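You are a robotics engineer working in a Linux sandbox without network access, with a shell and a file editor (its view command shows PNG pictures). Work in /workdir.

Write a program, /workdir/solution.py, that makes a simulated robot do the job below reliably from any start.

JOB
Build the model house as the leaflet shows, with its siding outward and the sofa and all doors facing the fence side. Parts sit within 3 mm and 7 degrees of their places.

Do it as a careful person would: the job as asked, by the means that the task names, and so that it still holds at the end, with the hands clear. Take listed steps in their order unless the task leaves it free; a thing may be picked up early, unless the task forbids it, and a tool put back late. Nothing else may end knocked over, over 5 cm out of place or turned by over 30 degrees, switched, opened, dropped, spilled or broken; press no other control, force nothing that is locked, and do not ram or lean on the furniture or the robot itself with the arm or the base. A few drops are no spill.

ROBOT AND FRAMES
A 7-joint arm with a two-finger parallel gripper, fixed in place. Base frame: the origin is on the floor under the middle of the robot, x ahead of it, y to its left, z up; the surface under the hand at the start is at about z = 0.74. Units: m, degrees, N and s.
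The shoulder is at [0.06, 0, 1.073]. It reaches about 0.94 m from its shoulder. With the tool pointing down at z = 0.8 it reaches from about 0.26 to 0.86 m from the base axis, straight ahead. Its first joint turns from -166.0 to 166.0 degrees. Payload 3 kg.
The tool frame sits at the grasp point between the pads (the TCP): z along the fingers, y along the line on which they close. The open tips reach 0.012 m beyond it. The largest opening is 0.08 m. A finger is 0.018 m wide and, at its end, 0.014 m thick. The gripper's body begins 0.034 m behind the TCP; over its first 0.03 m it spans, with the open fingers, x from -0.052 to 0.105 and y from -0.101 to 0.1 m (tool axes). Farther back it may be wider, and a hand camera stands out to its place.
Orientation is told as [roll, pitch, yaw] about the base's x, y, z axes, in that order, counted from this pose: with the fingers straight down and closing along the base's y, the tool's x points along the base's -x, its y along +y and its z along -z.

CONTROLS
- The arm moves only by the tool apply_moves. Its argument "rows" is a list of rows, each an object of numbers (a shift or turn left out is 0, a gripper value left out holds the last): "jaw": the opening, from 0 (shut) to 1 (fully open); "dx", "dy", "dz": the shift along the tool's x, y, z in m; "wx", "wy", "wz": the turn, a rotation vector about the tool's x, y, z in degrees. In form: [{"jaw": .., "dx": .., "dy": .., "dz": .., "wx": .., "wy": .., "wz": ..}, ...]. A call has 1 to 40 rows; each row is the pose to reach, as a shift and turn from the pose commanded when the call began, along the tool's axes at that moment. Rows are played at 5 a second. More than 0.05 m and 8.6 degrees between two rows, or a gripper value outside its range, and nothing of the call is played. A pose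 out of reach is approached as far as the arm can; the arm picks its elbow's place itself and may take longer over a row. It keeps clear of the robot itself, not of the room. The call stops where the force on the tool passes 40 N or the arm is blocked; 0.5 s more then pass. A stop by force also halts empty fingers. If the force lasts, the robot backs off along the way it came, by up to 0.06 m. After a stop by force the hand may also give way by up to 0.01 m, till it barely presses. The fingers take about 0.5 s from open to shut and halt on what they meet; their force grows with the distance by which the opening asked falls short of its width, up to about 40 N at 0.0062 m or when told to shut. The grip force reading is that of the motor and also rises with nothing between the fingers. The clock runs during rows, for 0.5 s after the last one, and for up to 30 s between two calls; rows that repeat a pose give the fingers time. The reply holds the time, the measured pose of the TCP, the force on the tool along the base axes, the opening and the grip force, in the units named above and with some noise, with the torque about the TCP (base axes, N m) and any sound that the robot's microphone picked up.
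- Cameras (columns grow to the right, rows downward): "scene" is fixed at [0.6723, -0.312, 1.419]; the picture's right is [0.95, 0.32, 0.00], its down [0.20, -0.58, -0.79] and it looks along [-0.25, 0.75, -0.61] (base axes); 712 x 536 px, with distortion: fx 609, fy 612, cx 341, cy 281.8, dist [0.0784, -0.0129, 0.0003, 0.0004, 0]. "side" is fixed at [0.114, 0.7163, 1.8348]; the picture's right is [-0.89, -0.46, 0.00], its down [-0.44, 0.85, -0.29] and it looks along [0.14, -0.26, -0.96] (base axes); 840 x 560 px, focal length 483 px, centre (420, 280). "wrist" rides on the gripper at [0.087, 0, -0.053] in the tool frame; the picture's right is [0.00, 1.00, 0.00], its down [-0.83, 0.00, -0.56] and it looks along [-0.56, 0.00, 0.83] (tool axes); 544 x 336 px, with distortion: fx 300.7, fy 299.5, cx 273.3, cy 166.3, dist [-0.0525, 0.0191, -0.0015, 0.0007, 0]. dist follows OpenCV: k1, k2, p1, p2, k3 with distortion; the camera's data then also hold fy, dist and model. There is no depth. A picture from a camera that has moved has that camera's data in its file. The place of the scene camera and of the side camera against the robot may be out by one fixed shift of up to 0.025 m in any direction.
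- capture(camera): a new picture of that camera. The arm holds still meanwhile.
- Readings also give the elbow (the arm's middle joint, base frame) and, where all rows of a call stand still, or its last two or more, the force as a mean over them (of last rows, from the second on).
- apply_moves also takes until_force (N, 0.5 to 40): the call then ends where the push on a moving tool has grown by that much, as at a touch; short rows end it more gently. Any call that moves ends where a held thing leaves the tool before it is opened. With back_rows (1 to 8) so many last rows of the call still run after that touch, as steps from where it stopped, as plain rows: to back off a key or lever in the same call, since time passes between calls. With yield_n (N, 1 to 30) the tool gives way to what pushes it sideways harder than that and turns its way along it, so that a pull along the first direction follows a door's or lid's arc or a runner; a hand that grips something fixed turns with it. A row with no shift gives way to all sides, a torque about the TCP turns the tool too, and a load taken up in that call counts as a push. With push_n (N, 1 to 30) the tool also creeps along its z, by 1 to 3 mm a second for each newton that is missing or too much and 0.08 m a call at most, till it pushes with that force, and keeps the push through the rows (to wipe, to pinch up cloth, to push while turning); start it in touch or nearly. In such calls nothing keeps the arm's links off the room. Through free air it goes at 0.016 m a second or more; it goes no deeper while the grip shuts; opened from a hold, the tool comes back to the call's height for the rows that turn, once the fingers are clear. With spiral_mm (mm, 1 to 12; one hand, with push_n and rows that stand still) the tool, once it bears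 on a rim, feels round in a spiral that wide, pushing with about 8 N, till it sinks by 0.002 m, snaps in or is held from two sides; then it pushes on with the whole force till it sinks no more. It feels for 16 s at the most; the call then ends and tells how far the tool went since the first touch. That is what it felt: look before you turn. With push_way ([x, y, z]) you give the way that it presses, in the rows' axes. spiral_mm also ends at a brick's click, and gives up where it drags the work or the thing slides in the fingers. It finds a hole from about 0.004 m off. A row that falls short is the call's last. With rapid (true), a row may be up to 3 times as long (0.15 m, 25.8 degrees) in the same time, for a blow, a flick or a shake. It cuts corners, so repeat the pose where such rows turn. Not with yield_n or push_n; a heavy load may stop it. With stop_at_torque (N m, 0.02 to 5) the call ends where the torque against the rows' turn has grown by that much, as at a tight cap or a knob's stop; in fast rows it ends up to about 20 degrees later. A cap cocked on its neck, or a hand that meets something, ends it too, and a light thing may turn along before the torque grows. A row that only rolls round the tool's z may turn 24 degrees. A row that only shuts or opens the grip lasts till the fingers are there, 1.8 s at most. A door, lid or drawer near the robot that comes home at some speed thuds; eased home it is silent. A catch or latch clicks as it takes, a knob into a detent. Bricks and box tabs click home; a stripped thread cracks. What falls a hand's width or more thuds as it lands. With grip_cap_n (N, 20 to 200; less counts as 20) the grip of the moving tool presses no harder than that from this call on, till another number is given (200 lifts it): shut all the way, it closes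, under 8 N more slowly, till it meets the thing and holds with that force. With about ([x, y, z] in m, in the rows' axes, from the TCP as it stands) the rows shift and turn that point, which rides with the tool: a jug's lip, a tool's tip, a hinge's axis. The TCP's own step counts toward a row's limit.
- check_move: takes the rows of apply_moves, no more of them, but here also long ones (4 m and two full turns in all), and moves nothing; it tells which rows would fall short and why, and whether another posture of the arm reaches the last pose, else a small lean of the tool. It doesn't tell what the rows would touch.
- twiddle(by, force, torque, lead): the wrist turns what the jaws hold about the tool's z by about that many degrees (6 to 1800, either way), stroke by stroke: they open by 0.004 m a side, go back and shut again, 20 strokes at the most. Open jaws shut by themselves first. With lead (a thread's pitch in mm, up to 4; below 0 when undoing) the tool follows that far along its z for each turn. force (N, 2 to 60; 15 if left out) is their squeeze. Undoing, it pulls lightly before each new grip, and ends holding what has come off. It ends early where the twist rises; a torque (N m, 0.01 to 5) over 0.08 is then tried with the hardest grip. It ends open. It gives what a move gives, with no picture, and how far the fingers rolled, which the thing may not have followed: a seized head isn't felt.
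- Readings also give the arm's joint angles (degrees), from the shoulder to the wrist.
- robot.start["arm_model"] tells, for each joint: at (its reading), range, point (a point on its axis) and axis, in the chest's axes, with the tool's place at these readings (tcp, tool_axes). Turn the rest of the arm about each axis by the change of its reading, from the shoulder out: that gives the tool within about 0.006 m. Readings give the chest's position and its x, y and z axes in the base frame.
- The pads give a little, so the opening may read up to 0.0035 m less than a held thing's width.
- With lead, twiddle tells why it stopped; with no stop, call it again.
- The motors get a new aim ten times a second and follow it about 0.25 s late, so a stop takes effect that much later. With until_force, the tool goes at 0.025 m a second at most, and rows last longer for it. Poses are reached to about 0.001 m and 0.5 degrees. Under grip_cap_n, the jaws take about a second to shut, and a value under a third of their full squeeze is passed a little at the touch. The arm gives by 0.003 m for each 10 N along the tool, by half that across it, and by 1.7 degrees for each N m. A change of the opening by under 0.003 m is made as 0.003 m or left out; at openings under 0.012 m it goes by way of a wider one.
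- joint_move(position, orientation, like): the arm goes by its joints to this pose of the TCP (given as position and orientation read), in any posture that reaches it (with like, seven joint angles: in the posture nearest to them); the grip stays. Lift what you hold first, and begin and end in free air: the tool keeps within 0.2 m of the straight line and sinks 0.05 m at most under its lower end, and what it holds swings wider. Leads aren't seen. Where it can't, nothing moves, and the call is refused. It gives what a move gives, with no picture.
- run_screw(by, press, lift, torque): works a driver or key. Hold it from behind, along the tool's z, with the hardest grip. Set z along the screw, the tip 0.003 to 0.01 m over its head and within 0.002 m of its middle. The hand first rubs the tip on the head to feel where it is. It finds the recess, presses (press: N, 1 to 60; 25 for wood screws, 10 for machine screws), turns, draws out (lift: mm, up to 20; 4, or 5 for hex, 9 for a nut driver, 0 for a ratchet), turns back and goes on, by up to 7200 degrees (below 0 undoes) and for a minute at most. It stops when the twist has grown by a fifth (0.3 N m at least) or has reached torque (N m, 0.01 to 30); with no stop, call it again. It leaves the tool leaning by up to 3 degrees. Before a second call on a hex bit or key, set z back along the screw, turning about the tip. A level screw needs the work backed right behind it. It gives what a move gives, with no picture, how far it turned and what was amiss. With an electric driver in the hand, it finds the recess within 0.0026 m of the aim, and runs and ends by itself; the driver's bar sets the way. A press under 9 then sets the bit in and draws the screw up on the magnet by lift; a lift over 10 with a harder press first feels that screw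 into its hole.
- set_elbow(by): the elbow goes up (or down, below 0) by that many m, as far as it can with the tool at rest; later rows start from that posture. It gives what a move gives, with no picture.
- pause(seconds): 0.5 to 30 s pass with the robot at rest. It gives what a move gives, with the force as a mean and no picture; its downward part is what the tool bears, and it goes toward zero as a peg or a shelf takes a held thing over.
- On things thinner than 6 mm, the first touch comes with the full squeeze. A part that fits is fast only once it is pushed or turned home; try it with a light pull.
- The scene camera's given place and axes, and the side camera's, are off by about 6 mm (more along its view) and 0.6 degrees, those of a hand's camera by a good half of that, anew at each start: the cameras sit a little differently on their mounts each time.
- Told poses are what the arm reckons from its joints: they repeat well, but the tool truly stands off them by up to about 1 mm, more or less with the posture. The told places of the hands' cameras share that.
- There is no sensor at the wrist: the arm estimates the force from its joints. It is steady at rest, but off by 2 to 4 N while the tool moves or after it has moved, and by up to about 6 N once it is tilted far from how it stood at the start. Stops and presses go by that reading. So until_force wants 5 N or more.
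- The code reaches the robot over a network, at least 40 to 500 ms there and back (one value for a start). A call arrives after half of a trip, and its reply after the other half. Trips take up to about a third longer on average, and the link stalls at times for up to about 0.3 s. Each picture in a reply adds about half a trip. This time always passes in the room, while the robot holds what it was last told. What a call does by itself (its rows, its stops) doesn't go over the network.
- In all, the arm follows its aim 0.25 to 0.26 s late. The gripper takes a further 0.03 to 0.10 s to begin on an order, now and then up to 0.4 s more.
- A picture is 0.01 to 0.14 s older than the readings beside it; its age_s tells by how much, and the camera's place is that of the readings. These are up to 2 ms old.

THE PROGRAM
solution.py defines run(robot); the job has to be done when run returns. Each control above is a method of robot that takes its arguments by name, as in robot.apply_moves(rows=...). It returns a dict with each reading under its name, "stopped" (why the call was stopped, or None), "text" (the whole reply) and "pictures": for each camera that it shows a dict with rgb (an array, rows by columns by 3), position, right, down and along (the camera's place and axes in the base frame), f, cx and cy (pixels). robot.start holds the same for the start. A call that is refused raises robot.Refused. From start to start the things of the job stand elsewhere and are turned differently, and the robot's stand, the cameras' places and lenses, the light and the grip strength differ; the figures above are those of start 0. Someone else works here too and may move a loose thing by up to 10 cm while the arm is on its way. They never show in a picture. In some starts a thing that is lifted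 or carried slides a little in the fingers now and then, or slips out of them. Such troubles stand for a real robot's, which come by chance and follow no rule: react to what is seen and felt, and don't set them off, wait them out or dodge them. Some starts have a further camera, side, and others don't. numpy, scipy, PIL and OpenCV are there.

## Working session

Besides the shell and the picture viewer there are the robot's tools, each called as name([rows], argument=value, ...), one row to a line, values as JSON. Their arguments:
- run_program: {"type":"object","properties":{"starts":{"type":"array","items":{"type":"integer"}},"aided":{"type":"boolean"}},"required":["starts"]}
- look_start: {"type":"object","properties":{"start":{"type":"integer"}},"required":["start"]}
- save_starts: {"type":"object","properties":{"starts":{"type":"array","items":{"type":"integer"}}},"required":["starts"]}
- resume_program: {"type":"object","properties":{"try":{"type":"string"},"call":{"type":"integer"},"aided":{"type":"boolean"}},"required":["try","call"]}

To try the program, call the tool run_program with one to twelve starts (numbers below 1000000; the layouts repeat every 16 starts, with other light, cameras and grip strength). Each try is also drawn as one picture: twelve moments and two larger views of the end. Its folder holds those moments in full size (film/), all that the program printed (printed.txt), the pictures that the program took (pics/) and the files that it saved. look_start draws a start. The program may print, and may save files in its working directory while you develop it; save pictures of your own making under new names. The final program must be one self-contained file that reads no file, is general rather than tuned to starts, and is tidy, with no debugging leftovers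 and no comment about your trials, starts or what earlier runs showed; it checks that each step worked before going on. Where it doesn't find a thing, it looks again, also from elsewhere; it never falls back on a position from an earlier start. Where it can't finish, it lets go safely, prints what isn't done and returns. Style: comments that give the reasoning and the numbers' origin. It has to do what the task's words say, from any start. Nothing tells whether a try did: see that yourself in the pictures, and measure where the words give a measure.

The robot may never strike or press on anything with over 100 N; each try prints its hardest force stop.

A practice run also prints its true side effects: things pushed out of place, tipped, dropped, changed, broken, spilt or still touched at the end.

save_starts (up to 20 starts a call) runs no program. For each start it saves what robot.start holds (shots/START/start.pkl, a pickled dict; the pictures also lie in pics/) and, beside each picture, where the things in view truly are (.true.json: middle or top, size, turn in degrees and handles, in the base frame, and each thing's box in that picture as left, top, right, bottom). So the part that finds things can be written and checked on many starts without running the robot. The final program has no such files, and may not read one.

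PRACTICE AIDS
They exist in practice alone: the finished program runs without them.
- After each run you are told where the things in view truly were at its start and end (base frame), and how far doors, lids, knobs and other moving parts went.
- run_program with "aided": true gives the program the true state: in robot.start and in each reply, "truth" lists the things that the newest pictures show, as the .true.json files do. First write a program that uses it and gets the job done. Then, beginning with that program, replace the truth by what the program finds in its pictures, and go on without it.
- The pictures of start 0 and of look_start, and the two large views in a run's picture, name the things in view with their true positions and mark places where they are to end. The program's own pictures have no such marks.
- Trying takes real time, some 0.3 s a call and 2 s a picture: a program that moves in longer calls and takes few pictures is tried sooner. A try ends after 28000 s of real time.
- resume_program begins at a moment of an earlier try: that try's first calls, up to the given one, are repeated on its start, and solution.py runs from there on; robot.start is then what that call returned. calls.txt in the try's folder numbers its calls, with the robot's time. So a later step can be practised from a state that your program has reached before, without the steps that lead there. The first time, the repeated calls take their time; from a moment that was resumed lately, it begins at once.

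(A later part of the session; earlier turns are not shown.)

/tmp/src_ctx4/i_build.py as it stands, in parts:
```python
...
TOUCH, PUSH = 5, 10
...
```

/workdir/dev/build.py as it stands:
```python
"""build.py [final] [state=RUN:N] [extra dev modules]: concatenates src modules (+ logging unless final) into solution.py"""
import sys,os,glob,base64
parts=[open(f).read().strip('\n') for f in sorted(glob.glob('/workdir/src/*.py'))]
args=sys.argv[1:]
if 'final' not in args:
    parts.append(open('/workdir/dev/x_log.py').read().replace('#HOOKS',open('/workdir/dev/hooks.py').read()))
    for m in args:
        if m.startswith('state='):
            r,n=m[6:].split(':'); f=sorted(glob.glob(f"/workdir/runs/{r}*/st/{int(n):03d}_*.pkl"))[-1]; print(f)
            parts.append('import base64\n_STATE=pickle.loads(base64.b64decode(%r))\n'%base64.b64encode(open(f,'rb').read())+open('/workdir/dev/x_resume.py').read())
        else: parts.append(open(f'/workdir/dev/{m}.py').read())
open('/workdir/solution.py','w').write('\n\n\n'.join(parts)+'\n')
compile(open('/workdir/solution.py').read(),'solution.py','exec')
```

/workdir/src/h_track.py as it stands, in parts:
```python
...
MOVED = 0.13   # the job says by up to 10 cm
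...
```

```bash
cd /workdir; grep -E "BIAS|push|SPIRAL|PLACED|TROUBLE|see_held" runs/036_start238/log.txt | cut -c1-170
```

```text
[0 0s cpu1] BIAS 0 -1.6
[6 678s cpu3]   push10 ok at-end [-0.5 -0.2 -0.3] F [2.5 1.2 1.4]
[11 686s cpu3]   see_held e0.65 p0.62 -0.1 -0.1 -0.0 0.0 -0.4 -0.0  vs truth [ 1.3 -0.6 -0.2] yaw 0.3 tilt 1
[13 690s cpu3]   push5 ok at-end [-0.1 -0.8 -0.6] F [0.3 1.2 0.6]
[14 692s cpu3]   push5 STOP at-end [-0.2 -0.6 15.5] F [ 0.   0.6 -0.2]
[15 692s cpu3]   see_held e0.66 p0.66 0.0 -0.0 0.0 0.0 -0.2 -0.0  vs truth [ 0.6 -1.2 -0.2] yaw 0.4 tilt 1
[16 698s cpu4]   call apply_moves {'push_n': 10, 'spiral_mm': 3.0, 'push_way': [-0.009686120500813727, -0.0028822689198617626, 0.9999489344939159]} stopped: stopped in ro
[16 698s cpu4]   SPIRAL [  1.4   1.  -12.7] -1.5 0.9 12.7 -0.4 -0.1 -0.1
[17 698s cpu4]   see_held e0.79 p0.62 0.3 -0.0 0.0 0.0 -0.2 -0.0  vs truth [ 0.9 -1.  -0.9] yaw 0.5 tilt 1
[22 705s cpu5]   PLACED chimney e0.77 p0.53 v2 back+0.03 -1.8 -0.3 -0.7 0.2 0.5 0.5 vs truth [ 0.3 -1.  -0.2] yaw 0.6 tilt 0
[22 705s cpu5] BIAS 0 1.6
[28 714s cpu5]   push10 ok at-end [-0.   0.3 -0.9] F [0.  1.1 0.8]
[33 719s cpu5]   see_held e0.70 p0.70 0.8 -0.1 0.1 0.0 -0.8 -0.0  vs truth [ 0.  -0.3  0.2] yaw 0.1 tilt 1
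[35 722s cpu5]   push5 ok at-end [ 0.6 -0.2  0.3] F [-0.3 -0.1  0.3]
[36 725s cpu5]   push5 STOP at-end [ 0.6  0.1 15.4] F [0.2 0.5 1.2]
[37 725s cpu6]   see_held e0.77 p0.67 0.1 -0.1 -0.0 0.1 -0.1 -0.1  vs truth [ 0.4 -0.4  0.3] yaw 0.1 tilt 2
[38 744s cpu6]   SPIRAL [  1.1   2.1 -12.6] -1.3 2.1 12.6 -0.4 0.3 0.5
[39 744s cpu6]   see_held e0.79 p0.61 -0.2 0.0 -0.1 0.0 -0.2 0.0  vs truth [ 0.6 -1.  -0.2] yaw -0.4 tilt 1
[44 751s cpu7]   PLACED chimney e0.81 p0.56 v2 back+0.05 1.2 -0.3 -0.7 0.1 0.3 -0.9 vs truth [ 0.7 -0.4 -0.9] yaw -0.1 tilt 0
[44 751s cpu7] BIAS 0 -2.4
[50 760s cpu7]   push10 ok at-end [-0.3  0.3 -0.5] F [ 0.3 -1.8  1.5]
[55 765s cpu8]   see_held e0.62 p0.71 -0.2 -0.1 -0.1 0.0 -0.4 -0.0  vs truth [ 1.4 -0.4 -0.5] yaw 0.0 tilt 0
[57 768s cpu8]   push5 ok at-end [ 0.1 -0.4 -0.4] F [-0.2 -0.3  2. ]
[58 772s cpu8]   push5 STOP at-end [-0.4 -0.2 14.8] F [-0.8 -0.4 -0.2]
[59 772s cpu8]   see_held e0.63 p0.61 0.1 -0.1 0.0 0.1 -0.2 -0.0  vs truth [ 0.9 -1.1 -0.4] yaw -0.0 tilt 1
[60 789s cpu8]   SPIRAL [ 1.1  0.8 -1.2] -1.1 0.8 1.2 -0.5 0.1 -0.3
[61 789s cpu9]   see_held e0.59 p0.77 -0.5 0.0 -0.0 -0.0 1.1 0.0  vs truth [ 3.  -0.  -0.6] yaw 0.3 tilt 7
[63 792s cpu9]   push5 ok at-end [ 0.1 -0.4 -2.1] F [-0.7 -0.1 -0.2]
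[64 794s cpu9]   push5 STOP at-end [-0.  -0.5 14.1] F [-0.7  0.5  1.7]
[65 794s cpu9]   see_held e0.58 p0.75 -0.2 -0.0 0.0 -0.0 0.8 0.0  vs truth [ 3.2 -0.8 -1.1] yaw 0.5 tilt 6
[66 812s cpu9]   SPIRAL [-1.3 -0.3  0. ] 1.3 -0.3 -0.0 -0.3 -0.6 0.2
[67 812s cpu9]   see_held e0.69 p0.79 -0.4 0.0 0.0 -0.0 0.7 0.0  vs truth [ 3.2 -0.9 -1.1] yaw 0.3 tilt 6
[69 815s cpu10]   push5 ok at-end [-2.1  0.4 -2.3] F [-0.7 -0.6 -0.4]
[70 817s cpu10]   push5 STOP at-end [-0.9  0.5 13.9] F [ 0.4 -0.1  0.3]
[71 817s cpu10]   see_held e0.70 p0.80 -0.2 0.0 0.0 -0.0 0.3 0.0  vs truth [ 3.9 -0.3 -1.2] yaw -0.1 tilt 5
[73 820s cpu10]   push5 ok at-end [-0.6 -0.3 -0.4] F [-0.3 -0.1  0.3]
[74 823s cpu10]   push5 STOP at-end [-0.1  0.1 13.8] F [-1.6  0.5  0.5]
[75 823s cpu10]   see_held e0.66 p0.77 -0.1 0.0 0.1 -0.0 0.1 -0.0  vs truth [ 3.1 -0.4 -1.1] yaw 0.4 tilt 5
[76 841s cpu11]   SPIRAL [-0.1 -1.9 -0.2] 0.1 -1.9 0.2 -0.3 -0.6 -1.1
[77 841s cpu11]   see_held e0.56 p0.81 -0.2 -0.0 0.0 0.0 1.0 -0.0  vs truth [ 4.1 -0.2 -1.3] yaw 0.5 tilt 5
[79 844s cpu11]   push5 ok at-end [-0.7 -0.3 -2.2] F [-0.8  0.2 -0.5]
[80 846s cpu11]   push5 STOP at-end [-1.  -0.1 13.6] F [-0.1  2.3  0.5]
[81 846s cpu11]   see_held e0.71 p0.81 0.2 -0.0 -0.1 -0.0 1.5 0.0  vs truth [ 2.6 -1.  -1.2] yaw 0.6 tilt 5
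[81 846s cpu12] TROUBLE it doesn't go in
[81 846s cpu12] BIAS 1.6 0
[83 852s cpu14]   see_held e0.76 p0.81 0.1 -0.0 -0.1 0.0 1.0 0.0  vs truth [ 2.2 -0.8 -1.2] yaw -0.3 tilt 3
[85 856s cpu14]   push5 ok at-end [ 0.2 -0.3 -0.2] F [-1.2  1.   0.2]
[86 858s cpu14]   push5 STOP at-end [0.  0.3 1.7] F [-0.4  1.5  0.5]
[91 864s cpu14]   PLACED chimney e0.78 p0.85 v2 back-0.03 2.1 0.3 -0.4 0.8 1.0 -0.1 vs truth [ 0.9 -1.3 -0.2] yaw -0.2 tilt 0
[97 873s cpu15]   push10 ok at-end [0.3 0.1 0.1] F [0.3 0.1 0.9]
[102 880s cpu15]   see_held e0.74 p0.68 -0.1 0.1 -0.1 -0.0 -0.3 0.0  vs truth [ 0.1 -0.4  0.1] yaw -0.1 tilt 1
[104 884s cpu15]   push5 ok at-end [-0.1 -0.6  0. ] F [-1.2  1.2  0.4]
[105 889s cpu16]   push5 STOP at-end [ 0.4 -0.1  2.1] F [0.4 1.4 2. ]
[110 896s cpu17]   PLACED chimney e0.79 p0.63 v2 back-0.07 1.4 1.7 -1.2 -0.2 -0.1 -0.2 vs truth [ 0.4 -0.1 -0.2] yaw 0.1 tilt 0
[110 896s cpu17] BIAS -1.5 -1.5
[116 905s cpu17]   push10 ok at-end [ 0.   0.3 -0.4] F [-0.5 -0.3 -0.3]
[121 910s cpu18]   see_held e0.77 p0.66 0.9 -0.0 0.2 0.0 -1.2 -0.0  vs truth [ 0.9 -0.8 -0.6] yaw -0.6 tilt 0
[123 914s cpu18]   push5 ok at-end [ 0.1  0.  -0.2] F [-0.2 -0.8  1.9]
[124 916s cpu18]   push5 STOP at-end [-0.   0.  20.2] F [-2.  -0.6  2.4]
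[125 916s cpu18]   see_held e0.82 p0.66 0.1 -0.0 0.1 0.0 -0.2 -0.0  vs truth [ 0.8 -0.6 -0.6] yaw -0.6 tilt 1
[126 922s cpu18]   call apply_moves {'push_n': 10, 'spiral_mm': 3.0, 'push_way': [-0.005767571555437726, -0.004387147253688531, 0.9999737436839666]} stopped: stopped in r
[126 922s cpu18]   SPIRAL [ 1.4 -3.1 -5.4] -1.4 -3.1 5.4 0.1 0.6 -0.1
[127 922s cpu18]   see_held e0.83 p0.68 -0.2 0.0 0.0 -0.0 0.3 0.0  vs truth [ 0.9 -0.8 -0. ] yaw -0.5 tilt 2
[129 925s cpu19]   push5 ok at-end [-0.2 -0.1  0.2] F [-0.6  0.6 -0.3]
[130 928s cpu19]   push5 STOP at-end [-0.3 -0.1 14.1] F [0.2 0.2 1. ]
[131 928s cpu19]   see_held e0.82 p0.61 -0.1 0.0 0.0 0.0 0.2 0.0  vs truth [ 0.4 -0.2 -0.2] yaw -0.2 tilt 1
[132 934s cpu19]   call apply_moves {'push_n': 10, 'spiral_mm': 3.0, 'push_way': [0.0009205538383587113, 0.0003919974069230618, 0.9999994994592063]} stopped: stopped in r
[132 934s cpu19]   SPIRAL [  2.7  -1.2 -12.4] -2.7 -1.2 12.4 -0.4 0.2 -0.2
[133 934s cpu20]   see_held e0.78 p0.61 -0.2 0.0 0.0 0.0 0.3 0.0  vs truth [ 1.  -0.2 -0.6] yaw 0.0 tilt 2
[138 941s cpu21]   NOT PLACED chimney e0.72 p0.62 v2 back-0.05 3.1 -1.5 -0.8 -0.1 0.2 -0.2 vs truth [ 0.7 -0.8  0.2] yaw -0.6 tilt 0
[138 941s cpu21] TROUBLE it doesn't seem to sit right
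[138 941s cpu21] BIAS 0 2.4
[161 1007s cpu44]   push10 ok at-end [-0.  -0.2 -0.3] F [-1.3  0.2  0.1]
[166 1012s cpu44]   see_held e0.71 p0.69 0.0 -0.1 -0.1 0.0 -1.0 -0.0  vs truth [ 0.6 -0.1 -0.4] yaw -0.5 tilt 1
[168 1016s cpu44]   push5 ok at-end [ 0.5  0.2 -0. ] F [-0.3  0.  -0.8]
[169 1021s cpu44]   push5 STOP at-end [-0.3  0.4  1.3] F [1.4 0.  1.1]
[174 1027s cpu45]   PLACED chimney e0.78 p0.60 v2 back-0.08 -0.3 -0.1 -1.3 -0.4 -0.4 0.3 vs truth [ 1.5 -0.8 -0.2] yaw 0.0 tilt 0
[174 1027s cpu45] BIAS -2.2 1
[180 1036s cpu45]   push10 ok at-end [ 0.3 -0.7 -0.8] F [-0.2  0.2  1.6]
[185 1041s cpu45]   see_held e0.75 p0.68 1.2 0.0 0.3 -0.0 -0.9 0.0  vs truth [ 0.  -0.4  0.6] yaw -0.2 tilt 1
[187 1045s cpu46]   push5 ok at-end [-0.   0.   0.7] F [-0.3  1.3 -0.7]
[188 1047s cpu46]   push5 STOP at-end [-0.4 -0.1 20.3] F [-0.3  2.4 -0.8]
[189 1047s cpu46]   see_held e0.81 p0.68 0.0 0.0 0.1 -0.0 -0.3 0.0  vs truth [ 0.3 -1.4  0.7] yaw -0.3 tilt 1
[190 1053s cpu46]   call apply_moves {'push_n': 10, 'spiral_mm': 3.0, 'push_way': [0.004824433092029908, -0.0011883638604064336, 0.9999876562421537]} stopped: stopped in 
[190 1053s cpu46]   SPIRAL [-0.6 -3.  -5.4] 0.7 -3.0 5.4 0.2 0.3 0.1
[191 1053s cpu46]   see_held e0.79 p0.69 -0.2 -0.1 0.1 0.0 0.5 -0.0  vs truth [ 0.5 -0.6  0.3] yaw -0.3 tilt 2
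[193 1056s cpu46]   push5 ok at-end [ 0.1 -0.5  0.2] F [-0.3  0.6 -1.2]
[194 1058s cpu46]   push5 STOP at-end [-0.4 -0.6 19.9] F [-0.2  1.4  0.3]
[195 1058s cpu47]   see_held e0.79 p0.70 -0.1 -0.0 0.0 0.0 0.2 -0.0  vs truth [ 0.7 -0.6 -0.4] yaw -0.3 tilt 1
[196 1064s cpu47]   call apply_moves {'push_n': 10, 'spiral_mm': 3.0, 'push_way': [0.012307499653845467, 0.0008075491362355789, 0.9999239337652953]} stopped: stopped in r
[196 1064s cpu47]   SPIRAL [  1.2  -2.7 -17.8] -0.9 -2.7 17.8 -0.4 0.2 0.1
[197 1064s cpu47]   see_held e0.77 p0.64 -0.1 -0.0 0.0 -0.0 0.3 0.0  vs truth [-0.2 -1.1 -0.2] yaw -0.4 tilt 2
[202 1071s cpu48]   PLACED chimney e0.79 p0.61 v2 back-0.06 0.5 -2.0 -1.4 0.2 0.1 1.2 vs truth [ 0.9 -0.3 -1. ] yaw 1.1 tilt 0
[202 1071s cpu48] BIAS 1.3 1.3
[208 1080s cpu48]   push10 ok at-end [ 0.2  0.4 -0.6] F [ 1.3 -0.1  1.5]
[213 1085s cpu49]   see_held e0.75 p0.67 0.8 -0.1 0.2 0.0 -0.4 -0.0  vs truth [ 0.3 -0.1 -0.6] yaw 0.0 tilt 1
[215 1089s cpu49]   push5 ok at-end [-0.4  0.1  0.1] F [-1.4  1.9 -0.3]
[216 1094s cpu49]   push5 STOP at-end [-0.3  0.5  2.2] F [-0.8  0.9  0.2]
[221 1101s cpu49]   PLACED chimney e0.78 p0.60 v2 back-0.06 0.1 1.2 -1.5 0.0 0.2 -0.1 vs truth [ 1.2  0.  -0.1] yaw -0.0 tilt 0
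```

```bash
cd /workdir && python dev/build.py && rm -rf runs/033*/pics runs/034*/pics && df -h . | tail -1; cat > dev/sum.sh <<'E'
#!/bin/sh
# sum.sh RUN: the events of interest in each start of a run
for d in /workdir/runs/$1_start*; do echo "== $(basename $d)"; grep -E "PRINT|NOT PLACED|SPIRAL|trace|MAKE|PUSH|PULLED|GAVE|TEST DROP|MOVED|SOUGHT|REFUSED|ROUND|Traceback|force|thud" $d/log.txt | grep -v "spiral_mm" | cut -c1-${2:-150}; done
E
```

```text
/dev/vda        252G  2.2G   80G   3% /
```

run_program(starts=[240,241,242,243,244,245], aided=true)

```text
start 240: the program ran to its end; ended at 967 s after 392 calls; force stops 0; side effects: none; picture: runs/037_start240/film.png
truly, at the start (base frame, m): garden base middle [0.279, 0.522, 0.75], turned -49.0 degrees; end wall middle [-0.067, 0.662, 0.789], turned -48.0 degrees; end wall middle [-0.033, 0.692, 0.789], turned -48.0 degrees; window wall middle [0.0, 0.722, 0.785], turned -48.0 degrees; door wall middle [-0.1, 0.631, 0.785], turned -48.0 degrees; fence panel middle [0.02, 0.801, 0.768], turned -48.0 degrees; fence panel middle [0.081, 0.734, 0.768], turned -48.0 degrees; model sofa middle [0.013, 0.53, 0.753], turned -120.0 degrees; model water heater middle [0.213, 0.342, 0.763], turned 147.0 degrees; attic floor middle [0.787, 0.31, 0.753], turned -36.0 degrees; house roof middle [0.48, 0.347, 0.768], turned -44.0 degrees; chimney middle [0.367, 0.303, 0.761], turned 49.0 degrees; model garage middle [0.623, 0.244, 0.762], turned -53.0 degrees; garage roof middle [0.625, 0.429, 0.748], turned -157.0 degrees; model pool middle [0.163, 0.398, 0.75], turned 86.0 degrees; model doghouse middle [0.423, 0.262, 0.755], turned -95.0 degrees
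truly, at the end (base frame, m): garden base middle [0.279, 0.522, 0.75], turned -49.0 degrees; end wall middle [0.215, 0.65, 0.791], turned -139.0 degrees; end wall middle [0.298, 0.554, 0.791], turned 40.0 degrees; window wall middle [0.291, 0.631, 0.787], turned 131.0 degrees; door wall middle [0.222, 0.572, 0.787], turned -49.0 degrees; fence panel middle [0.132, 0.557, 0.77], turned -49.0 degrees; fence panel middle [0.194, 0.486, 0.77], turned -49.0 degrees; model sofa middle [0.25, 0.62, 0.768], turned -49.0 degrees; model water heater middle [0.29, 0.585, 0.776], turned 151.0 degrees; attic floor middle [0.256, 0.603, 0.835], turned 131.0 degrees; house roof middle [0.256, 0.603, 0.858], turned -49.0 degrees; chimney middle [0.29, 0.563, 0.877], turned 41.0 degrees; model garage middle [0.339, 0.522, 0.777], turned -49.0 degrees; garage roof middle [0.338, 0.522, 0.8], turned -49.0 degrees; model pool middle [0.399, 0.461, 0.765], turned 129.0 degrees; model doghouse middle [0.325, 0.399, 0.77], turned -49.0 degrees
house roof: it isn't where it was
The house is built.

start 241: the program ran to its end; ended at 836 s after 363 calls; force stops 0; side effects: none; picture: runs/037_start241/film.png
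truly, at the start (base frame, m): garden base middle [0.348, 0.436, 0.75], turned -47.0 degrees; end wall middle [0.064, 0.606, 0.789], turned -29.0 degrees; end wall middle [0.086, 0.646, 0.789], turned -29.0 degrees; window wall middle [0.108, 0.685, 0.785], turned -29.0 degrees; door wall middle [0.042, 0.567, 0.785], turned -29.0 degrees; fence panel middle [0.101, 0.766, 0.768], turned -29.0 degrees; fence panel middle [0.18, 0.723, 0.768], turned -29.0 degrees; model sofa middle [0.354, 0.107, 0.753], turned 75.0 degrees; model water heater middle [0.245, 0.318, 0.763], turned 59.0 degrees; attic floor middle [0.794, 0.217, 0.753], turned 44.0 degrees; house roof middle [0.449, 0.157, 0.768], turned -41.0 degrees; chimney middle [0.286, 0.256, 0.761], turned 37.0 degrees; model garage middle [0.437, 0.014, 0.762], turned -149.0 degrees; garage roof middle [0.581, 0.025, 0.748], turned 154.0 degrees; model pool middle [0.194, 0.25, 0.75], turned -113.0 degrees; model doghouse middle [0.652, 0.277, 0.755], turned 163.0 degrees
truly, at the end (base frame, m): garden base middle [0.348, 0.436, 0.75], turned -47.0 degrees; end wall middle [0.279, 0.561, 0.791], turned -137.0 degrees; end wall middle [0.365, 0.469, 0.791], turned 43.0 degrees; window wall middle [0.355, 0.546, 0.787], turned 133.0 degrees; door wall middle [0.289, 0.484, 0.787], turned -47.0 degrees; fence panel middle [0.265, 0.396, 0.77], turned -47.0 degrees; fence panel middle [0.2, 0.465, 0.77], turned -46.0 degrees; model sofa middle [0.315, 0.533, 0.768], turned -47.0 degrees; model water heater middle [0.356, 0.5, 0.776], turned 64.0 degrees; attic floor middle [0.322, 0.515, 0.835], turned 133.0 degrees; house roof middle [0.322, 0.515, 0.858], turned -46.0 degrees; chimney middle [0.358,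 0.477, 0.877], turned 44.0 degrees; model garage middle [0.408, 0.438, 0.777], turned -47.0 degrees; garage roof middle [0.408, 0.439, 0.8], turned -47.0 degrees; model pool middle [0.471, 0.382, 0.765], turned -164.0 degrees; model doghouse middle [0.4, 0.315, 0.77], turned -47.0 degrees
The house is built.

start 242: the program ran to its end; ended at 867 s after 365 calls; force stops 0; side effects: none; picture: runs/037_start242/film.png
truly, at the start (base frame, m): garden base middle [0.275, 0.456, 0.75], turned -55.0 degrees; end wall middle [-0.009, 0.635, 0.789], turned -39.0 degrees; end wall middle [0.019, 0.67, 0.789], turned -39.0 degrees; window wall middle [0.047, 0.705, 0.785], turned -39.0 degrees; door wall middle [-0.037, 0.599, 0.785], turned -39.0 degrees; fence panel middle [0.054, 0.786, 0.768], turned -39.0 degrees; fence panel middle [0.125, 0.73, 0.768], turned -39.0 degrees; model sofa middle [0.009, 0.468, 0.753], turned 41.0 degrees; model water heater middle [0.62, 0.226, 0.763], turned -45.0 degrees; attic floor middle [0.515, 0.281, 0.753], turned -51.0 degrees; house roof middle [0.381, 0.149, 0.768], turned 133.0 degrees; chimney middle [0.532, 0.403, 0.761], turned 4.0 degrees; model garage middle [0.648, 0.152, 0.762], turned 141.0 degrees; garage roof middle [0.775, 0.294, 0.748], turned 20.0 degrees; model pool middle [0.159, 0.315, 0.75], turned 21.0 degrees; model doghouse middle [0.537, 0.112, 0.755], turned -139.0 degrees
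truly, at the end (base frame, m): garden base middle [0.275, 0.456, 0.75], turned -55.0 degrees; end wall middle [0.223, 0.589, 0.791], turned -145.0 degrees; end wall middle [0.296, 0.486, 0.791], turned 35.0 degrees; window wall middle [0.297, 0.564, 0.787], turned 125.0 degrees; door wall middle [0.223, 0.512, 0.787], turned -55.0 degrees; fence panel middle [0.132, 0.505, 0.77], turned -54.0 degrees; fence panel middle [0.187, 0.428, 0.77], turned -54.0 degrees; model sofa middle [0.256, 0.557, 0.768], turned -54.0 degrees; model water heater middle [0.291, 0.517, 0.776], turned 2.0 degrees; attic floor middle [0.259, 0.537, 0.835], turned -55.0 degrees; house roof middle [0.259, 0.538, 0.858], turned -55.0 degrees; chimney middle [0.288, 0.496, 0.877], turned 35.0 degrees; model garage middle [0.334, 0.45, 0.777], turned -54.0 degrees; garage roof middle [0.334, 0.45, 0.8], turned 126.0 degrees; model pool middle [0.389, 0.385, 0.765], turned 62.0 degrees; model doghouse middle [0.311, 0.329, 0.77], turned -55.0 degrees
The house is built.

start 243: the program ran to its end; ended at 1046 s after 444 calls; force stops 0; side effects: none; picture: runs/037_start243/film.png
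truly, at the start (base frame, m): garden base middle [0.333, 0.487, 0.75], turned -46.0 degrees; end wall middle [0.084, 0.72, 0.789], turned -54.0 degrees; end wall middle [0.12, 0.747, 0.789], turned -54.0 degrees; window wall middle [0.157, 0.773, 0.785], turned -54.0 degrees; door wall middle [0.048, 0.693, 0.785], turned -54.0 degrees; fence panel middle [0.185, 0.85, 0.768], turned -54.0 degrees; fence panel middle [0.238, 0.777, 0.768], turned -54.0 degrees; model sofa middle [0.134, 0.42, 0.753], turned -65.0 degrees; model water heater middle [0.046, 0.474, 0.763], turned -138.0 degrees; attic floor middle [0.783, 0.393, 0.753], turned 134.0 degrees; house roof middle [0.534, 0.311, 0.768], turned -119.0 degrees; chimney middle [0.426, 0.096, 0.761], turned 148.0 degrees; model garage middle [0.692, 0.155, 0.762], turned 58.0 degrees; garage roof middle [0.41, 0.167, 0.748], turned -46.0 degrees; model pool middle [0.221, 0.336, 0.75], turned -104.0 degrees; model doghouse middle [0.65, 0.266, 0.755], turned 94.0 degrees
truly, at the end (base frame, m): garden base middle [0.334, 0.485, 0.75], turned -46.0 degrees; end wall middle [0.263, 0.609, 0.791], turned -136.0 degrees; end wall middle [0.351, 0.518, 0.791], turned 44.0 degrees; window wall middle [0.339, 0.595, 0.787], turned 134.0 degrees; door wall middle [0.274, 0.533, 0.787], turned -46.0 degrees; fence panel middle [0.186, 0.512, 0.77], turned 134.0 degrees; fence panel middle [0.251, 0.444, 0.77], turned -46.0 degrees; model sofa middle [0.3, 0.582, 0.768], turned -46.0 degrees; model water heater middle [0.34, 0.548, 0.776], turned -151.0 degrees; attic floor middle [0.306, 0.564, 0.835], turned 134.0 degrees; house roof middle [0.307, 0.564, 0.858], turned -46.0 degrees; chimney middle [0.343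, 0.527, 0.877], turned 134.0 degrees; model garage middle [0.393, 0.488, 0.777], turned -46.0 degrees; garage roof middle [0.394, 0.488, 0.8], turned 134.0 degrees; model pool middle [0.458, 0.432, 0.765], turned -55.0 degrees; model doghouse middle [0.388, 0.364, 0.77], turned -46.0 degrees
attic floor: it slipped out of the fingers
left fence: the fingers met something
The house is built.

start 244: the program ran to its end; ended at 945 s after 404 calls; force stops 0; side effects: none; picture: runs/037_start244/film.png
truly, at the start (base frame, m): garden base middle [0.369, 0.486, 0.75], turned -44.0 degrees; end wall middle [0.055, 0.634, 0.789], turned -27.0 degrees; end wall middle [0.075, 0.674, 0.789], turned -27.0 degrees; window wall middle [0.096, 0.714, 0.785], turned -27.0 degrees; door wall middle [0.034, 0.594, 0.785], turned -27.0 degrees; fence panel middle [0.087, 0.795, 0.768], turned -27.0 degrees; fence panel middle [0.167, 0.754, 0.768], turned -27.0 degrees; model sofa middle [0.112, 0.46, 0.753], turned -50.0 degrees; model water heater middle [0.422, 0.088, 0.763], turned -48.0 degrees; attic floor middle [0.608, 0.306, 0.753], turned -34.0 degrees; house roof middle [0.496, 0.22, 0.768], turned -46.0 degrees; chimney middle [0.384, 0.273, 0.761], turned 85.0 degrees; model garage middle [0.612, 0.034, 0.762], turned -11.0 degrees; garage roof middle [0.386, 0.188, 0.748], turned 47.0 degrees; model pool middle [0.277, 0.328, 0.75], turned -35.0 degrees; model doghouse middle [0.591, 0.139, 0.755], turned -119.0 degrees
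truly, at the end (base frame, m): garden base middle [0.37, 0.484, 0.75], turned -44.0 degrees; end wall middle [0.295, 0.605, 0.791], turned -134.0 degrees; end wall middle [0.385, 0.517, 0.791], turned 46.0 degrees; window wall middle [0.371, 0.593, 0.787], turned 136.0 degrees; door wall middle [0.309, 0.528, 0.787], turned -44.0 degrees; fence panel middle [0.221, 0.505, 0.77], turned -44.0 degrees; fence panel middle [0.289, 0.44, 0.77], turned -44.0 degrees; model sofa middle [0.333, 0.579, 0.768], turned -44.0 degrees; model water heater middle [0.374, 0.548, 0.776], turned -18.0 degrees; attic floor middle [0.34, 0.561, 0.835], turned -44.0 degrees; house roof middle [0.34, 0.561, 0.858], turned -44.0 degrees; chimney middle [0.377, 0.525, 0.877], turned 136.0 degrees; model garage middle [0.43, 0.488, 0.777], turned -44.0 degrees; garage roof middle [0.43, 0.488, 0.8], turned 136.0 degrees; model pool middle [0.495, 0.434, 0.765], turned 35.0 degrees; model doghouse middle [0.427, 0.366, 0.77], turned -44.0 degrees
pool: the fingers met something
The house is built.

start 245: the program ran to its end; ended at 1135 s after 468 calls; force stops 0; side effects: none; picture: runs/037_start245/film.png
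truly, at the start (base frame, m): garden base middle [0.557, -0.172, 0.75], turned -136.0 degrees; end wall middle [0.687, 0.163, 0.789], turned -114.0 degrees; end wall middle [0.728, 0.144, 0.789], turned -114.0 degrees; window wall middle [0.769, 0.125, 0.785], turned -114.0 degrees; door wall middle [0.646, 0.181, 0.785], turned -114.0 degrees; fence panel middle [0.849, 0.138, 0.768], turned -114.0 degrees; fence panel middle [0.812, 0.056, 0.768], turned -114.0 degrees; model sofa middle [0.483, -0.006, 0.753], turned 113.0 degrees; model water heater middle [0.268, -0.157, 0.763], turned -69.0 degrees; attic floor middle [0.362, -0.528, 0.753], turned -95.0 degrees; house roof middle [0.268, -0.332, 0.768], turned -128.0 degrees; chimney middle [0.212, -0.169, 0.761], turned 28.0 degrees; model garage middle [0.153, -0.277, 0.762], turned 146.0 degrees; garage roof middle [0.054, -0.38, 0.748], turned -89.0 degrees; model pool middle [0.514, 0.079, 0.75], turned 105.0 degrees; model doghouse middle [0.131, -0.473, 0.755], turned 68.0 degrees
truly, at the end (base frame, m): garden base middle [0.558, -0.172, 0.75], turned -136.0 degrees; end wall middle [0.682, -0.101, 0.791], turned 134.0 degrees; end wall middle [0.591, -0.188, 0.791], turned -46.0 degrees; window wall middle [0.668, -0.177, 0.787], turned 45.0 degrees; door wall middle [0.605, -0.112, 0.787], turned -135.0 degrees; fence panel middle [0.584, -0.024, 0.77], turned -135.0 degrees; fence panel middle [0.517, -0.09, 0.77], turned -136.0 degrees; model sofa middle [0.655, -0.138, 0.768], turned -136.0 degrees; model water heater middle [0.622, -0.178, 0.776], turned -41.0 degrees; attic floor middle [0.637, -0.144, 0.835], turned 44.0 degrees; house roof middle [0.637, -0.144, 0.858], turned -136.0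 degrees; chimney middle [0.599, -0.18, 0.877], turned 134.0 degrees; model garage middle [0.561, -0.233, 0.777], turned -135.0 degrees; garage roof middle [0.561, -0.233, 0.8], turned 45.0 degrees; model pool middle [0.506, -0.296, 0.765], turned 116.0 degrees; model doghouse middle [0.439, -0.227, 0.77], turned -136.0 degrees
right wall: it doesn't go in
right wall: it doesn't go in
The house is built.
```

```bash
cd /workdir; sh dev/sum.sh 037
```

```text
== 037_start240
[222 534s cpu108] PRINT house roof: it isn't where it was
[231 554s cpu124]   trace house roof e0.89 p0.82 [0.568 0.344 0.768] up [-0.    0.01  1.  ] vs truth [0.4 0.4 0.6] yaw 0.4 tilt 0
[241 591s cpu140]   trace house roof e0.85 p0.77 [0.569 0.343 0.768] up [-0.  0.  1.] vs truth [0.7 0.5 0.4] yaw 0.4 tilt 0
[392 967s cpu225] PRINT The house is built.
== 037_start241
[363 836s cpu189] PRINT The house is built.
== 037_start242
[365 867s cpu186] PRINT The house is built.
== 037_start243
[167 369s cpu74]   SPIRAL [ 0.2 -1.8 -4.6] -1.5 -1.1 4.6 0.3 -1.4 0.7
[168 369s cpu75]   see_held e0.57 p0.66 -0.6 0.0 -0.7 -0.1 5.9 -0.0 MOVED vs truth [-1.1  0.7  0.8] yaw -0.2 tilt 0
[192 441s cpu100] PRINT attic floor: it slipped out of the fingers
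[200 455s cpu115]   trace attic floor e0.78 p0.81 [0.781 0.394 0.751] up [0. 0. 1.] vs truth [-0.4  0.8 -0.9] yaw -0.1 tilt 0
[206 482s cpu128]   trace attic floor e0.76 p0.80 [0.781 0.394 0.752] up [ 0.   -0.01  1.  ] vs truth [-0.3  0.6 -0.6] yaw -0.1 tilt 0
[246 582s cpu143]   see_held e0.69 p0.73 0.0 -0.0 7.6 -0.0 -0.7 -0.0 MOVED vs truth [-0.8  0.3 -1.3] yaw 0.0 tilt 0
[359 834s cpu202] PULLED [ -5. -35.   0.]
[398 922s cpu226] PRINT left fence: the fingers met something
[406 934s cpu238]   trace fence 1 e0.79 p0.75 [0.101 0.732 0.766] up [-0.01 -0.01  1.  ] vs truth [-0.1  0.1 -1. ] yaw 0.3 tilt 1
[415 964s cpu250]   trace fence 1 e0.77 p0.69 [0.101 0.732 0.767] up [-0.01  0.01  1.  ] vs truth [ 0.3  0.4 -0.1] yaw 0.3 tilt 1
[444 1046s cpu268] PRINT The house is built.
== 037_start244
[50 134s cpu48]   SPIRAL [ 0.9 -3.1 -5.1] 1.6 -2.8 5.1 -0.2 -0.1 -0.9
[234 537s cpu112]   see_held e0.54 p0.65 0.4 -0.1 -0.5 -0.4 -1.1 0.1 MOVED vs truth [ 0.5 -0.6  1.7] yaw -0.2 tilt 0
[250 572s cpu117] PRINT pool: the fingers met something
[258 585s cpu131]   trace pool e0.89 p0.89 [0.305 0.263 0.75 ] up [ 0.01 -0.01  1.  ] vs truth [ 0.4  0.  -0.1] yaw 0.0 tilt 0
[268 620s cpu142]   trace pool e0.87 p0.84 [0.305 0.263 0.75 ] up [-0.01  0.    1.  ] vs truth [ 0.1  0.2 -0.2] yaw -0.0 tilt 0
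[313 727s cpu156]   SPIRAL [-1.   1.2 -5. ] -1.5 -0.1 5.0 -0.2 -0.0 -0.6
[404 945s cpu223] PRINT The house is built.
== 037_start245
[124 272s cpu64] PRINT right wall: it doesn't go in
[141 301s cpu72] PRINT right wall: it doesn't go in
[150 321s cpu78]   NOT PLACED wall 3 e0.80 p0.91 v2 back-0.51 -3.0 1.2 -0.4 0.2 -0.5 -0.9 vs truth [-0.7  0.9 -1.1] yaw -0.9 tilt 0
[158 336s cpu94]   trace wall 3 e0.76 p0.82 [ 0.416 -0.378  0.779] up [-0.  0.  1.] vs truth [-0.9  1.1 -0.3] yaw -0.6 tilt 0
[167 372s cpu111]   trace wall 3 e0.80 p0.84 [ 0.416 -0.378  0.778] up [0. 0. 1.] vs truth [-0.7  1.  -1.2] yaw -0.6 tilt 0
[232 554s cpu134]   SPIRAL [ 1.6  1.1 -6.4] 0.8 0.3 6.6 0.3 0.3 -1.4
[339 805s cpu182]   see_held e0.75 p0.59 -0.5 -0.2 2.0 -0.2 -1.3 0.0 MOVED vs truth [-0.7  0.6 -1.4] yaw 0.0 tilt 1
[449 1060s cpu245]   NOT PLACED fence 1 e0.55 p0.29 v4 back-0.10 0.2 -1.0 -0.7 -0.7 -0.1 1.9 vs truth [-1.4  1.2 -1.5] yaw 1.3 tilt 0
[458 1092s cpu258]   trace fence 1 e0.67 p0.41 [ 0.582 -0.023  0.769] up [0.   0.02 1.  ] vs truth [-1.1  0.8 -1.1] yaw -0.7 tilt 0
[467 1124s cpu267]   trace fence 1 e0.68 p0.62 [ 0.582 -0.023  0.77 ] up [ 0.   -0.03  1.  ] vs truth [-1.3  0.4 -0.2] yaw -0.3 tilt 0
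[468 1135s cpu267] PRINT The house is built.
```

```bash
cd /workdir && awk -F'[][ ]' '$2>=85 && $2<=200' runs/037_start245/log.txt | cut -c1-200 | head -120
```

```text
[85 203s cpu54]   push10 ok at-end [-0.1  0.2  0.1] F [ 0.4 -0.5  1.6]
[88 207s cpu54]   taken w 6.0 off 0.1 0.0 0.1 0.0 -0.1 0.0
[90 212s cpu55]   see_held e0.88 p0.70 0.3 0.0 0.0 -0.1 0.0 -0.0  vs truth [-0.5  0.7 -0.9] yaw 0.5 tilt 0
[90 212s cpu55]   see_stand base e0.85 p0.84 0.3 0.1 -0.3 0.1 0.0 -0.1
[92 217s cpu55]   push5 ok at-end [-0.4  0.4  0.1] F [-0.4  0.3  1.4]
[93 220s cpu55]   push5 STOP at-end [ 0.3 -0.1  3.2] F [-0.2 -0.2  0.9]
[98 227s cpu55]   see_stand base e0.84 p0.82 -0.2 -0.3 0.3 -0.0 0.0 -0.0
[98 227s cpu57]   PLACED wall 2 e0.84 p0.61 v2 back-0.41 -0.4 -0.4 -0.2 -0.2 -0.3 0.1 vs truth [-0.4  0.5 -1.5] yaw 0.1 tilt 0
[98 227s cpu57] TAKE wall 3 c0.5 w6 a256 at [ 0.  0. 57.] lean -0 j7 -53 up [0. 0. 1.]
[102 237s cpu57]   see_part e0.85 p0.87 0.0 0.0 -0.3 -0.1 -0.1 0.1 vs truth [-1.1  0.4 -1.1] yaw -0.4 tilt 0
[104 242s cpu57]   push10 ok at-end [ 0.3  0.2 -0.1] F [0.7 0.3 2.1]
[107 247s cpu57]   taken w 5.4 off 0.3 0.0 -0.1 0.0 0.1 0.0
[109 250s cpu59]   see_held e0.52 p0.65 1.5 0.4 0.2 0.5 -0.3 0.4  vs truth [ 1.  -1.1  5.6] yaw -0.6 tilt 0
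[109 250s cpu59]   see_stand base e0.88 p0.89 -0.3 0.3 0.0 -0.0 -0.1 0.0
[111 255s cpu59]   push5 STOP at-end [-0.1  0.1  2.9] F [-0.9  0.4  1.9]
[112 255s cpu60]   see_held e0.57 p0.65 0.5 0.2 0.1 0.1 -0.7 -0.2  vs truth [ 1.1 -1.2  4.7] yaw 0.1 tilt 1
[112 255s cpu60]   see_stand base e0.84 p0.86 -0.2 0.4 0.0 0.0 0.0 -0.0
[114 260s cpu60]   push5 STOP at-end [-0.2  0.2  3.4] F [-0.2  0.6  2.2]
[115 260s cpu61]   see_held e0.56 p0.62 0.3 0.1 0.0 -0.0 -0.2 -0.1  vs truth [ 1.5 -1.2  5.2] yaw 0.2 tilt 1
[115 260s cpu61]   see_stand base e0.84 p0.86 0.1 -0.3 -0.1 -0.0 -0.0 0.0
[117 264s cpu61]   push5 STOP at-end [ 0.6 -0.4  3.4] F [-0.4 -0.3  2.2]
[118 264s cpu62]   see_held e0.56 p0.61 0.4 0.1 0.0 -0.0 -0.6 -0.1  vs truth [ 1.8 -1.5  5.1] yaw 0.4 tilt 1
[118 264s cpu62]   see_stand base e0.84 p0.84 -0.1 0.1 -0.0 -0.0 -0.0 -0.0
[120 268s cpu62]   push5 STOP at-end [-0.4  0.1  3.6] F [0.3 0.4 1.9]
[121 268s cpu63]   see_held e0.58 p0.61 -0.1 0.0 -0.0 -0.0 -0.2 -0.1  vs truth [ 0.8 -1.   5.4] yaw 0.4 tilt 1
[121 268s cpu63]   see_stand base e0.90 p0.85 0.2 -0.2 0.0 -0.0 0.0 0.0
[123 272s cpu63]   push5 STOP at-end [-0.1  0.1  3. ] F [-0.4  0.1  0.9]
[124 272s cpu64]   see_held e0.61 p0.59 -0.1 0.0 -0.0 -0.1 -0.6 -0.1  vs truth [ 0.6 -0.8  4.8] yaw -0.0 tilt 1
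[124 272s cpu64]   see_stand base e0.89 p0.85 -0.2 0.0 0.2 0.0 -0.0 -0.0
[124 272s cpu64] PRINT right wall: it doesn't go in
[124 272s cpu66]   TO rack [  0. -22.] up [0. 0. 1.] lean -0
[126 280s cpu67]   see_held e0.72 p0.63 0.7 0.2 0.1 0.1 -0.3 0.1  vs truth [-3.  -2.   7.6] yaw -0.1 tilt 1
[126 280s cpu67]   see_stand rack e0.91 p0.83 -1.7 -0.2 0.2 0.0 0.0 -0.0
[128 284s cpu67]   push5 STOP at-end [ 0.2 -1.   3.4] F [-1.2 -2.1  3.1]
[129 284s cpu68]   see_held e0.86 p0.60 0.5 0.0 0.0 -0.0 -0.6 -0.1  vs truth [-2.6 -2.1  6.8] yaw 0.5 tilt 2
[129 284s cpu68]   see_stand rack e0.88 p0.81 -1.0 0.5 -0.2 -0.0 -0.1 -0.1
[131 288s cpu68]   push5 STOP at-end [0.1 0.6 6.1] F [ 0.4 -1.   2.6]
[132 288s cpu69]   see_held e0.86 p0.62 0.0 0.0 0.0 0.0 -0.0 -0.0  vs truth [-2.6 -1.6  7.2] yaw 0.6 tilt 2
[132 288s cpu69]   see_stand rack e0.88 p0.82 -0.1 0.0 -0.2 0.0 0.0 -0.1
[134 292s cpu69]   push5 STOP at-end [0.5 0.3 6.1] F [0.8 0.  1.7]
[135 292s cpu70]   see_held e0.85 p0.59 -0.1 0.0 -0.0 -0.0 -0.1 -0.0  vs truth [-2.1 -1.5  7. ] yaw 0.6 tilt 2
[135 292s cpu70]   see_stand rack e0.79 p0.82 0.1 -0.1 0.1 0.0 0.0 0.0
[137 297s cpu70]   push5 STOP at-end [0.3 0.4 5.8] F [-0.9  0.8  1.7]
[138 297s cpu71]   see_held e0.85 p0.59 0.1 0.0 0.0 -0.0 -0.1 -0.0  vs truth [-2.3 -1.5  6.8] yaw 0.3 tilt 2
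[138 297s cpu71]   see_stand rack e0.78 p0.80 -0.3 0.2 -0.1 -0.0 -0.0 -0.1
[140 301s cpu71]   push5 STOP at-end [ 0.2 -0.4  5.9] F [-0.6  0.3  1.1]
[141 301s cpu72]   see_held e0.84 p0.62 -0.0 0.0 0.0 0.0 -0.0 -0.0  vs truth [-2.2 -1.9  6.7] yaw 0.3 tilt 2
[141 301s cpu72]   see_stand rack e0.77 p0.81 0.0 -0.0 -0.0 0.0 0.0 -0.0
[141 301s cpu72] PRINT right wall: it doesn't go in
[141 301s cpu75]   TO None [225. -20.] up [0. 0. 1.] lean -0
[143 309s cpu75]   see_held e0.60 p0.77 -0.2 -0.0 -0.0 0.2 0.1 0.0  vs truth [-1.4  3.3  7.6] yaw -0.3 tilt 2
[145 314s cpu76]   push5 STOP at-end [ 0.5 -0.5  5.8] F [-0.4  1.   3.2]
[150 321s cpu78]   NOT PLACED wall 3 e0.80 p0.91 v2 back-0.51 -3.0 1.2 -0.4 0.2 -0.5 -0.9 vs truth [-0.7  0.9 -1.1] yaw -0.9 tilt 0
[158 336s cpu78]   see_stand base e0.86 p0.92 0.2 -0.0 0.1 0.1 0.1 -0.1
[158 336s cpu79]   see_stand rack e0.00 p0.50 0.0 0.0 0.3 -0.1 0.0 -0.0
[158 336s cpu94]   trace wall 3 e0.76 p0.82 [ 0.416 -0.378  0.779] up [-0.  0.  1.] vs truth [-0.9  1.1 -0.3] yaw -0.6 tilt 0
[167 372s cpu111]   trace wall 3 e0.80 p0.84 [ 0.416 -0.378  0.778] up [0. 0. 1.] vs truth [-0.7  1.  -1.2] yaw -0.6 tilt 0
[167 372s cpu111] TAKE wall 3 c0.4 w6 a256 at [ 0.  0. 53.] lean -0 j7 -1 up [-0. -0.  1.]
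[172 402s cpu112]   see_part e0.76 p0.89 0.2 0.3 -0.2 0.1 -0.2 -0.4 vs truth [-0.9  1.1 -1.1] yaw -1.0 tilt 0
[174 407s cpu112]   push10 ok at-end [0.1 0.3 0.3] F [-0.6  0.4  1.8]
[177 412s cpu112]   taken w 6.0 off -0.1 0.0 0.3 0.0 0.0 0.0
[180 419s cpu113]   see_held e0.62 p0.63 0.0 -0.0 -0.0 -0.1 -0.1 0.1  vs truth [ 0.1  0.3 -0.6] yaw -0.4 tilt 0
[180 419s cpu113]   see_stand base e0.88 p0.87 -0.1 -0.1 -0.2 -0.1 -0.1 0.2
[182 424s cpu113]   push5 ok at-end [-0.   0.4 -0.5] F [ 1.  -0.1  0.8]
[183 428s cpu113]   push5 STOP at-end [ 0.2 -0.1  2.4] F [-0.4  0.   1.7]
[188 435s cpu113]   see_stand base e0.87 p0.90 0.1 -0.2 -0.3 -0.0 0.0 -0.0
[188 435s cpu115]   PLACED wall 3 e0.71 p0.70 v2 back-0.44 0.2 1.1 -0.3 0.7 -0.6 -0.4 vs truth [ 0.2  1.7 -1.7] yaw -0.3 tilt 0
[196 453s cpu115]   see_stand base e0.85 p0.90 0.1 0.0 0.0 0.1 -0.0 -0.0
[196 453s cpu117]   PLACED sofa e0.70 p0.65 v4 back-0.25 -0.4 0.5 0.4 0.3 0.9 -0.3 vs truth [-0.2  0.4 -0.8] yaw -0.2 tilt 0
[196 453s cpu118]   PLACED heater e0.69 p0.49 v4 back-0.01 0.5 -1.0 0.4 -0.3 -0.9 -0.1 vs truth [-0.5  1.5 -0.1] yaw -0.0 tilt 0
[196 453s cpu121]   PLACED wall 2 e0.77 p0.57 v4 back-0.49 -0.7 -0.3 0.3 -0.5 -0.0 -0.1 vs truth [-0.2  0.1 -1.2] yaw -0.0 tilt 0
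[196 453s cpu124]   PLACED wall 3 e0.69 p0.76 v4 back-0.48 -0.1 -0.1 0.2 -0.3 0.1 0.3 vs truth [-0.3  1.  -1.1] yaw 0.4 tilt 0
[196 453s cpu125] TAKE wall 1 c0.3 w6 a256 at [ 0.  0. 53.] lean 0 j7 -48 up [0. 0. 1.]
[200 473s cpu126]   see_part e0.89 p0.82 3.6 -0.2 -0.3 0.1 -0.3 0.2 vs truth [-1.   0.3 -1. ] yaw -0.6 tilt 0
```

```bash
cd /workdir && awk -F'[][ ]' '$2>=345 && $2<=400' runs/037_start243/log.txt | cut -c1-220; echo; awk -F'[][ ]' '$2>=240 && $2<=252' runs/037_start244/log.txt | cut -c1-220
```

```text
[345 804s cpu197]   push5 ok at-end [-0.3 -0.   0.3] F [-0.8 -0.9 -0.8]
[346 808s cpu197]   push5 ok at-end [-0.3  0.2  2.1] F [-1.7 -1.9  5.7]
[351 814s cpu198]   see_stand rack e0.77 p0.79 -0.5 -0.1 0.3 0.0 -0.0 -0.1
[351 814s cpu200]   PLACED fence 2 e0.83 p0.82 v2 back-0.02 -0.4 -0.2 -0.2 -0.2 0.3 0.7 vs truth [-0.2  0.  -0.1] yaw 0.6 tilt 0
[351 814s cpu201] TAKE fence 2 c2.8 w76 a80 at [ 0.  2. 19.] lean 0 j7 50 up [-0. -0.  1.]
[355 825s cpu202]   see_part e0.88 p0.82 -0.3 -0.0 -0.2 -0.2 0.4 0.3 vs truth [-0.2 -0.  -0.2] yaw 0.2 tilt 0
[357 830s cpu202]   push10 ok at-end [ 0.2 -0.1 -0.1] F [-0.6  0.2  0.2]
[359 834s cpu202]   push15 ok at-end [-0.1 -0.   0.7] F [-1.1  1.  -0.7]
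[359 834s cpu202] PULLED [ -5. -35.   0.]
[361 836s cpu202]   taken w 76.0 off 0.1 0.0 -0.1 0.0 -0.0 0.0
[363 840s cpu203]   see_held e0.87 p0.82 -0.4 -0.0 0.2 -0.0 -0.5 0.1  vs truth [ 0.1  0.4 -0.8] yaw -0.2 tilt 1
[363 840s cpu203]   see_stand base e0.86 p0.90 -0.0 -0.2 0.3 0.1 0.0 0.0
[365 844s cpu203]   push5 ok at-end [0.  0.4 0.1] F [-1.7 -0.5 -0.3]
[366 848s cpu203]   push5 STOP at-end [0.1 0.4 2.6] F [-1.9  1.4  0.6]
[371 854s cpu203]   see_stand base e0.90 p0.86 0.0 0.4 0.0 -0.1 -0.1 0.0
[371 854s cpu206]   PLACED fence 2 e0.85 p0.73 v2 back-0.09 -0.0 0.0 0.3 0.2 -0.1 0.1 vs truth [-0.   0.5 -0.1] yaw 0.2 tilt 0
[371 854s cpu219] TAKE fence 1 c2.3 w4 a256 at [29.  0. 19.] lean -10 j7 -53 up [-0. -0.  1.]
[375 877s cpu219]   see_part e0.76 p0.78 0.1 1.2 -0.0 -0.8 -0.0 -0.3 vs truth [ 6.  -8.1  0.2] yaw 0.3 tilt 0
[377 882s cpu219]   push10 ok at-end [ 0.1 -0.3  0.2] F [-1.6  0.2 -1.1]
[380 886s cpu219]   taken w 5.1 off -0.3 0.0 0.2 0.0 -0.1 -0.0
[380 886s cpu219]   TO rack [ 0. 22.] up [0. 0. 1.] lean -10
[382 888s cpu220]   see_held e0.44 p0.39 -0.1 0.0 -0.0 -0.0 0.1 0.0  vs truth [ 5.2 -7.9  0.2] yaw -0.0 tilt 0
[382 888s cpu221]   see_stand rack e0.72 p0.77 -10.6 0.7 -0.2 0.1 0.2 0.7
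[384 893s cpu221]   push5 ok at-end [-0.  -0.6 -0.3] F [-1.8 -0.1  0.8]
[385 896s cpu221]   push5 STOP at-end [ 0.2 -0.   2.3] F [-0.3 -0.6  2.2]
[390 903s cpu222]   see_stand rack e0.65 p0.78 -0.0 0.1 0.2 -0.2 0.1 0.1
[390 903s cpu224]   PLACED fence 1 e0.75 p0.75 v2 back-0.03 0.2 -0.2 -0.4 -0.5 0.2 -0.0 vs truth [ 5.6 -8.8 -0.4] yaw -0.2 tilt 1
[390 903s cpu225] TAKE fence 1 c3.7 w76 a70 at [ 0.  0. 26.] lean 0 j7 49 up [-0.01 -0.    1.  ]
[394 914s cpu226]   see_part e0.76 p0.78 0.2 0.8 -0.5 1.6 0.2 -0.2 vs truth [ 6.  -8.4 -0.6] yaw -0.4 tilt 1
[396 919s cpu226]   push10 STOP at-end [-0.1  0.8 14.4] F [-1.   1.9  0.5]
[398 922s cpu226] PRINT left fence: the fingers met something

[242 554s cpu113]   see_stand base e0.93 p0.86 0.4 0.1 0.7 0.0 0.1 0.1
[242 554s cpu115]   PLACED house roof e0.74 p0.76 v2 back-0.04 -0.4 0.2 0.9 0.7 0.1 0.5 vs truth [-0.4 -1.   0.9] yaw 0.5 tilt 0
[242 554s cpu116] TAKE pool c2.1 w50 a72 at [ 0.  0. 20.] lean -0 j7 13 up [0. 0. 1.]
[246 565s cpu117]   see_part e0.39 p0.91 2.2 -4.4 0.9 0.2 0.0 -5.0 vs truth [-2.3  5.6  0.5] yaw 0.0 tilt 0
[248 569s cpu117]   push10 STOP at-end [-0.  -0.3 11.9] F [-0.8  0.6  1.6]
[250 572s cpu117] PRINT pool: the fingers met something
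```

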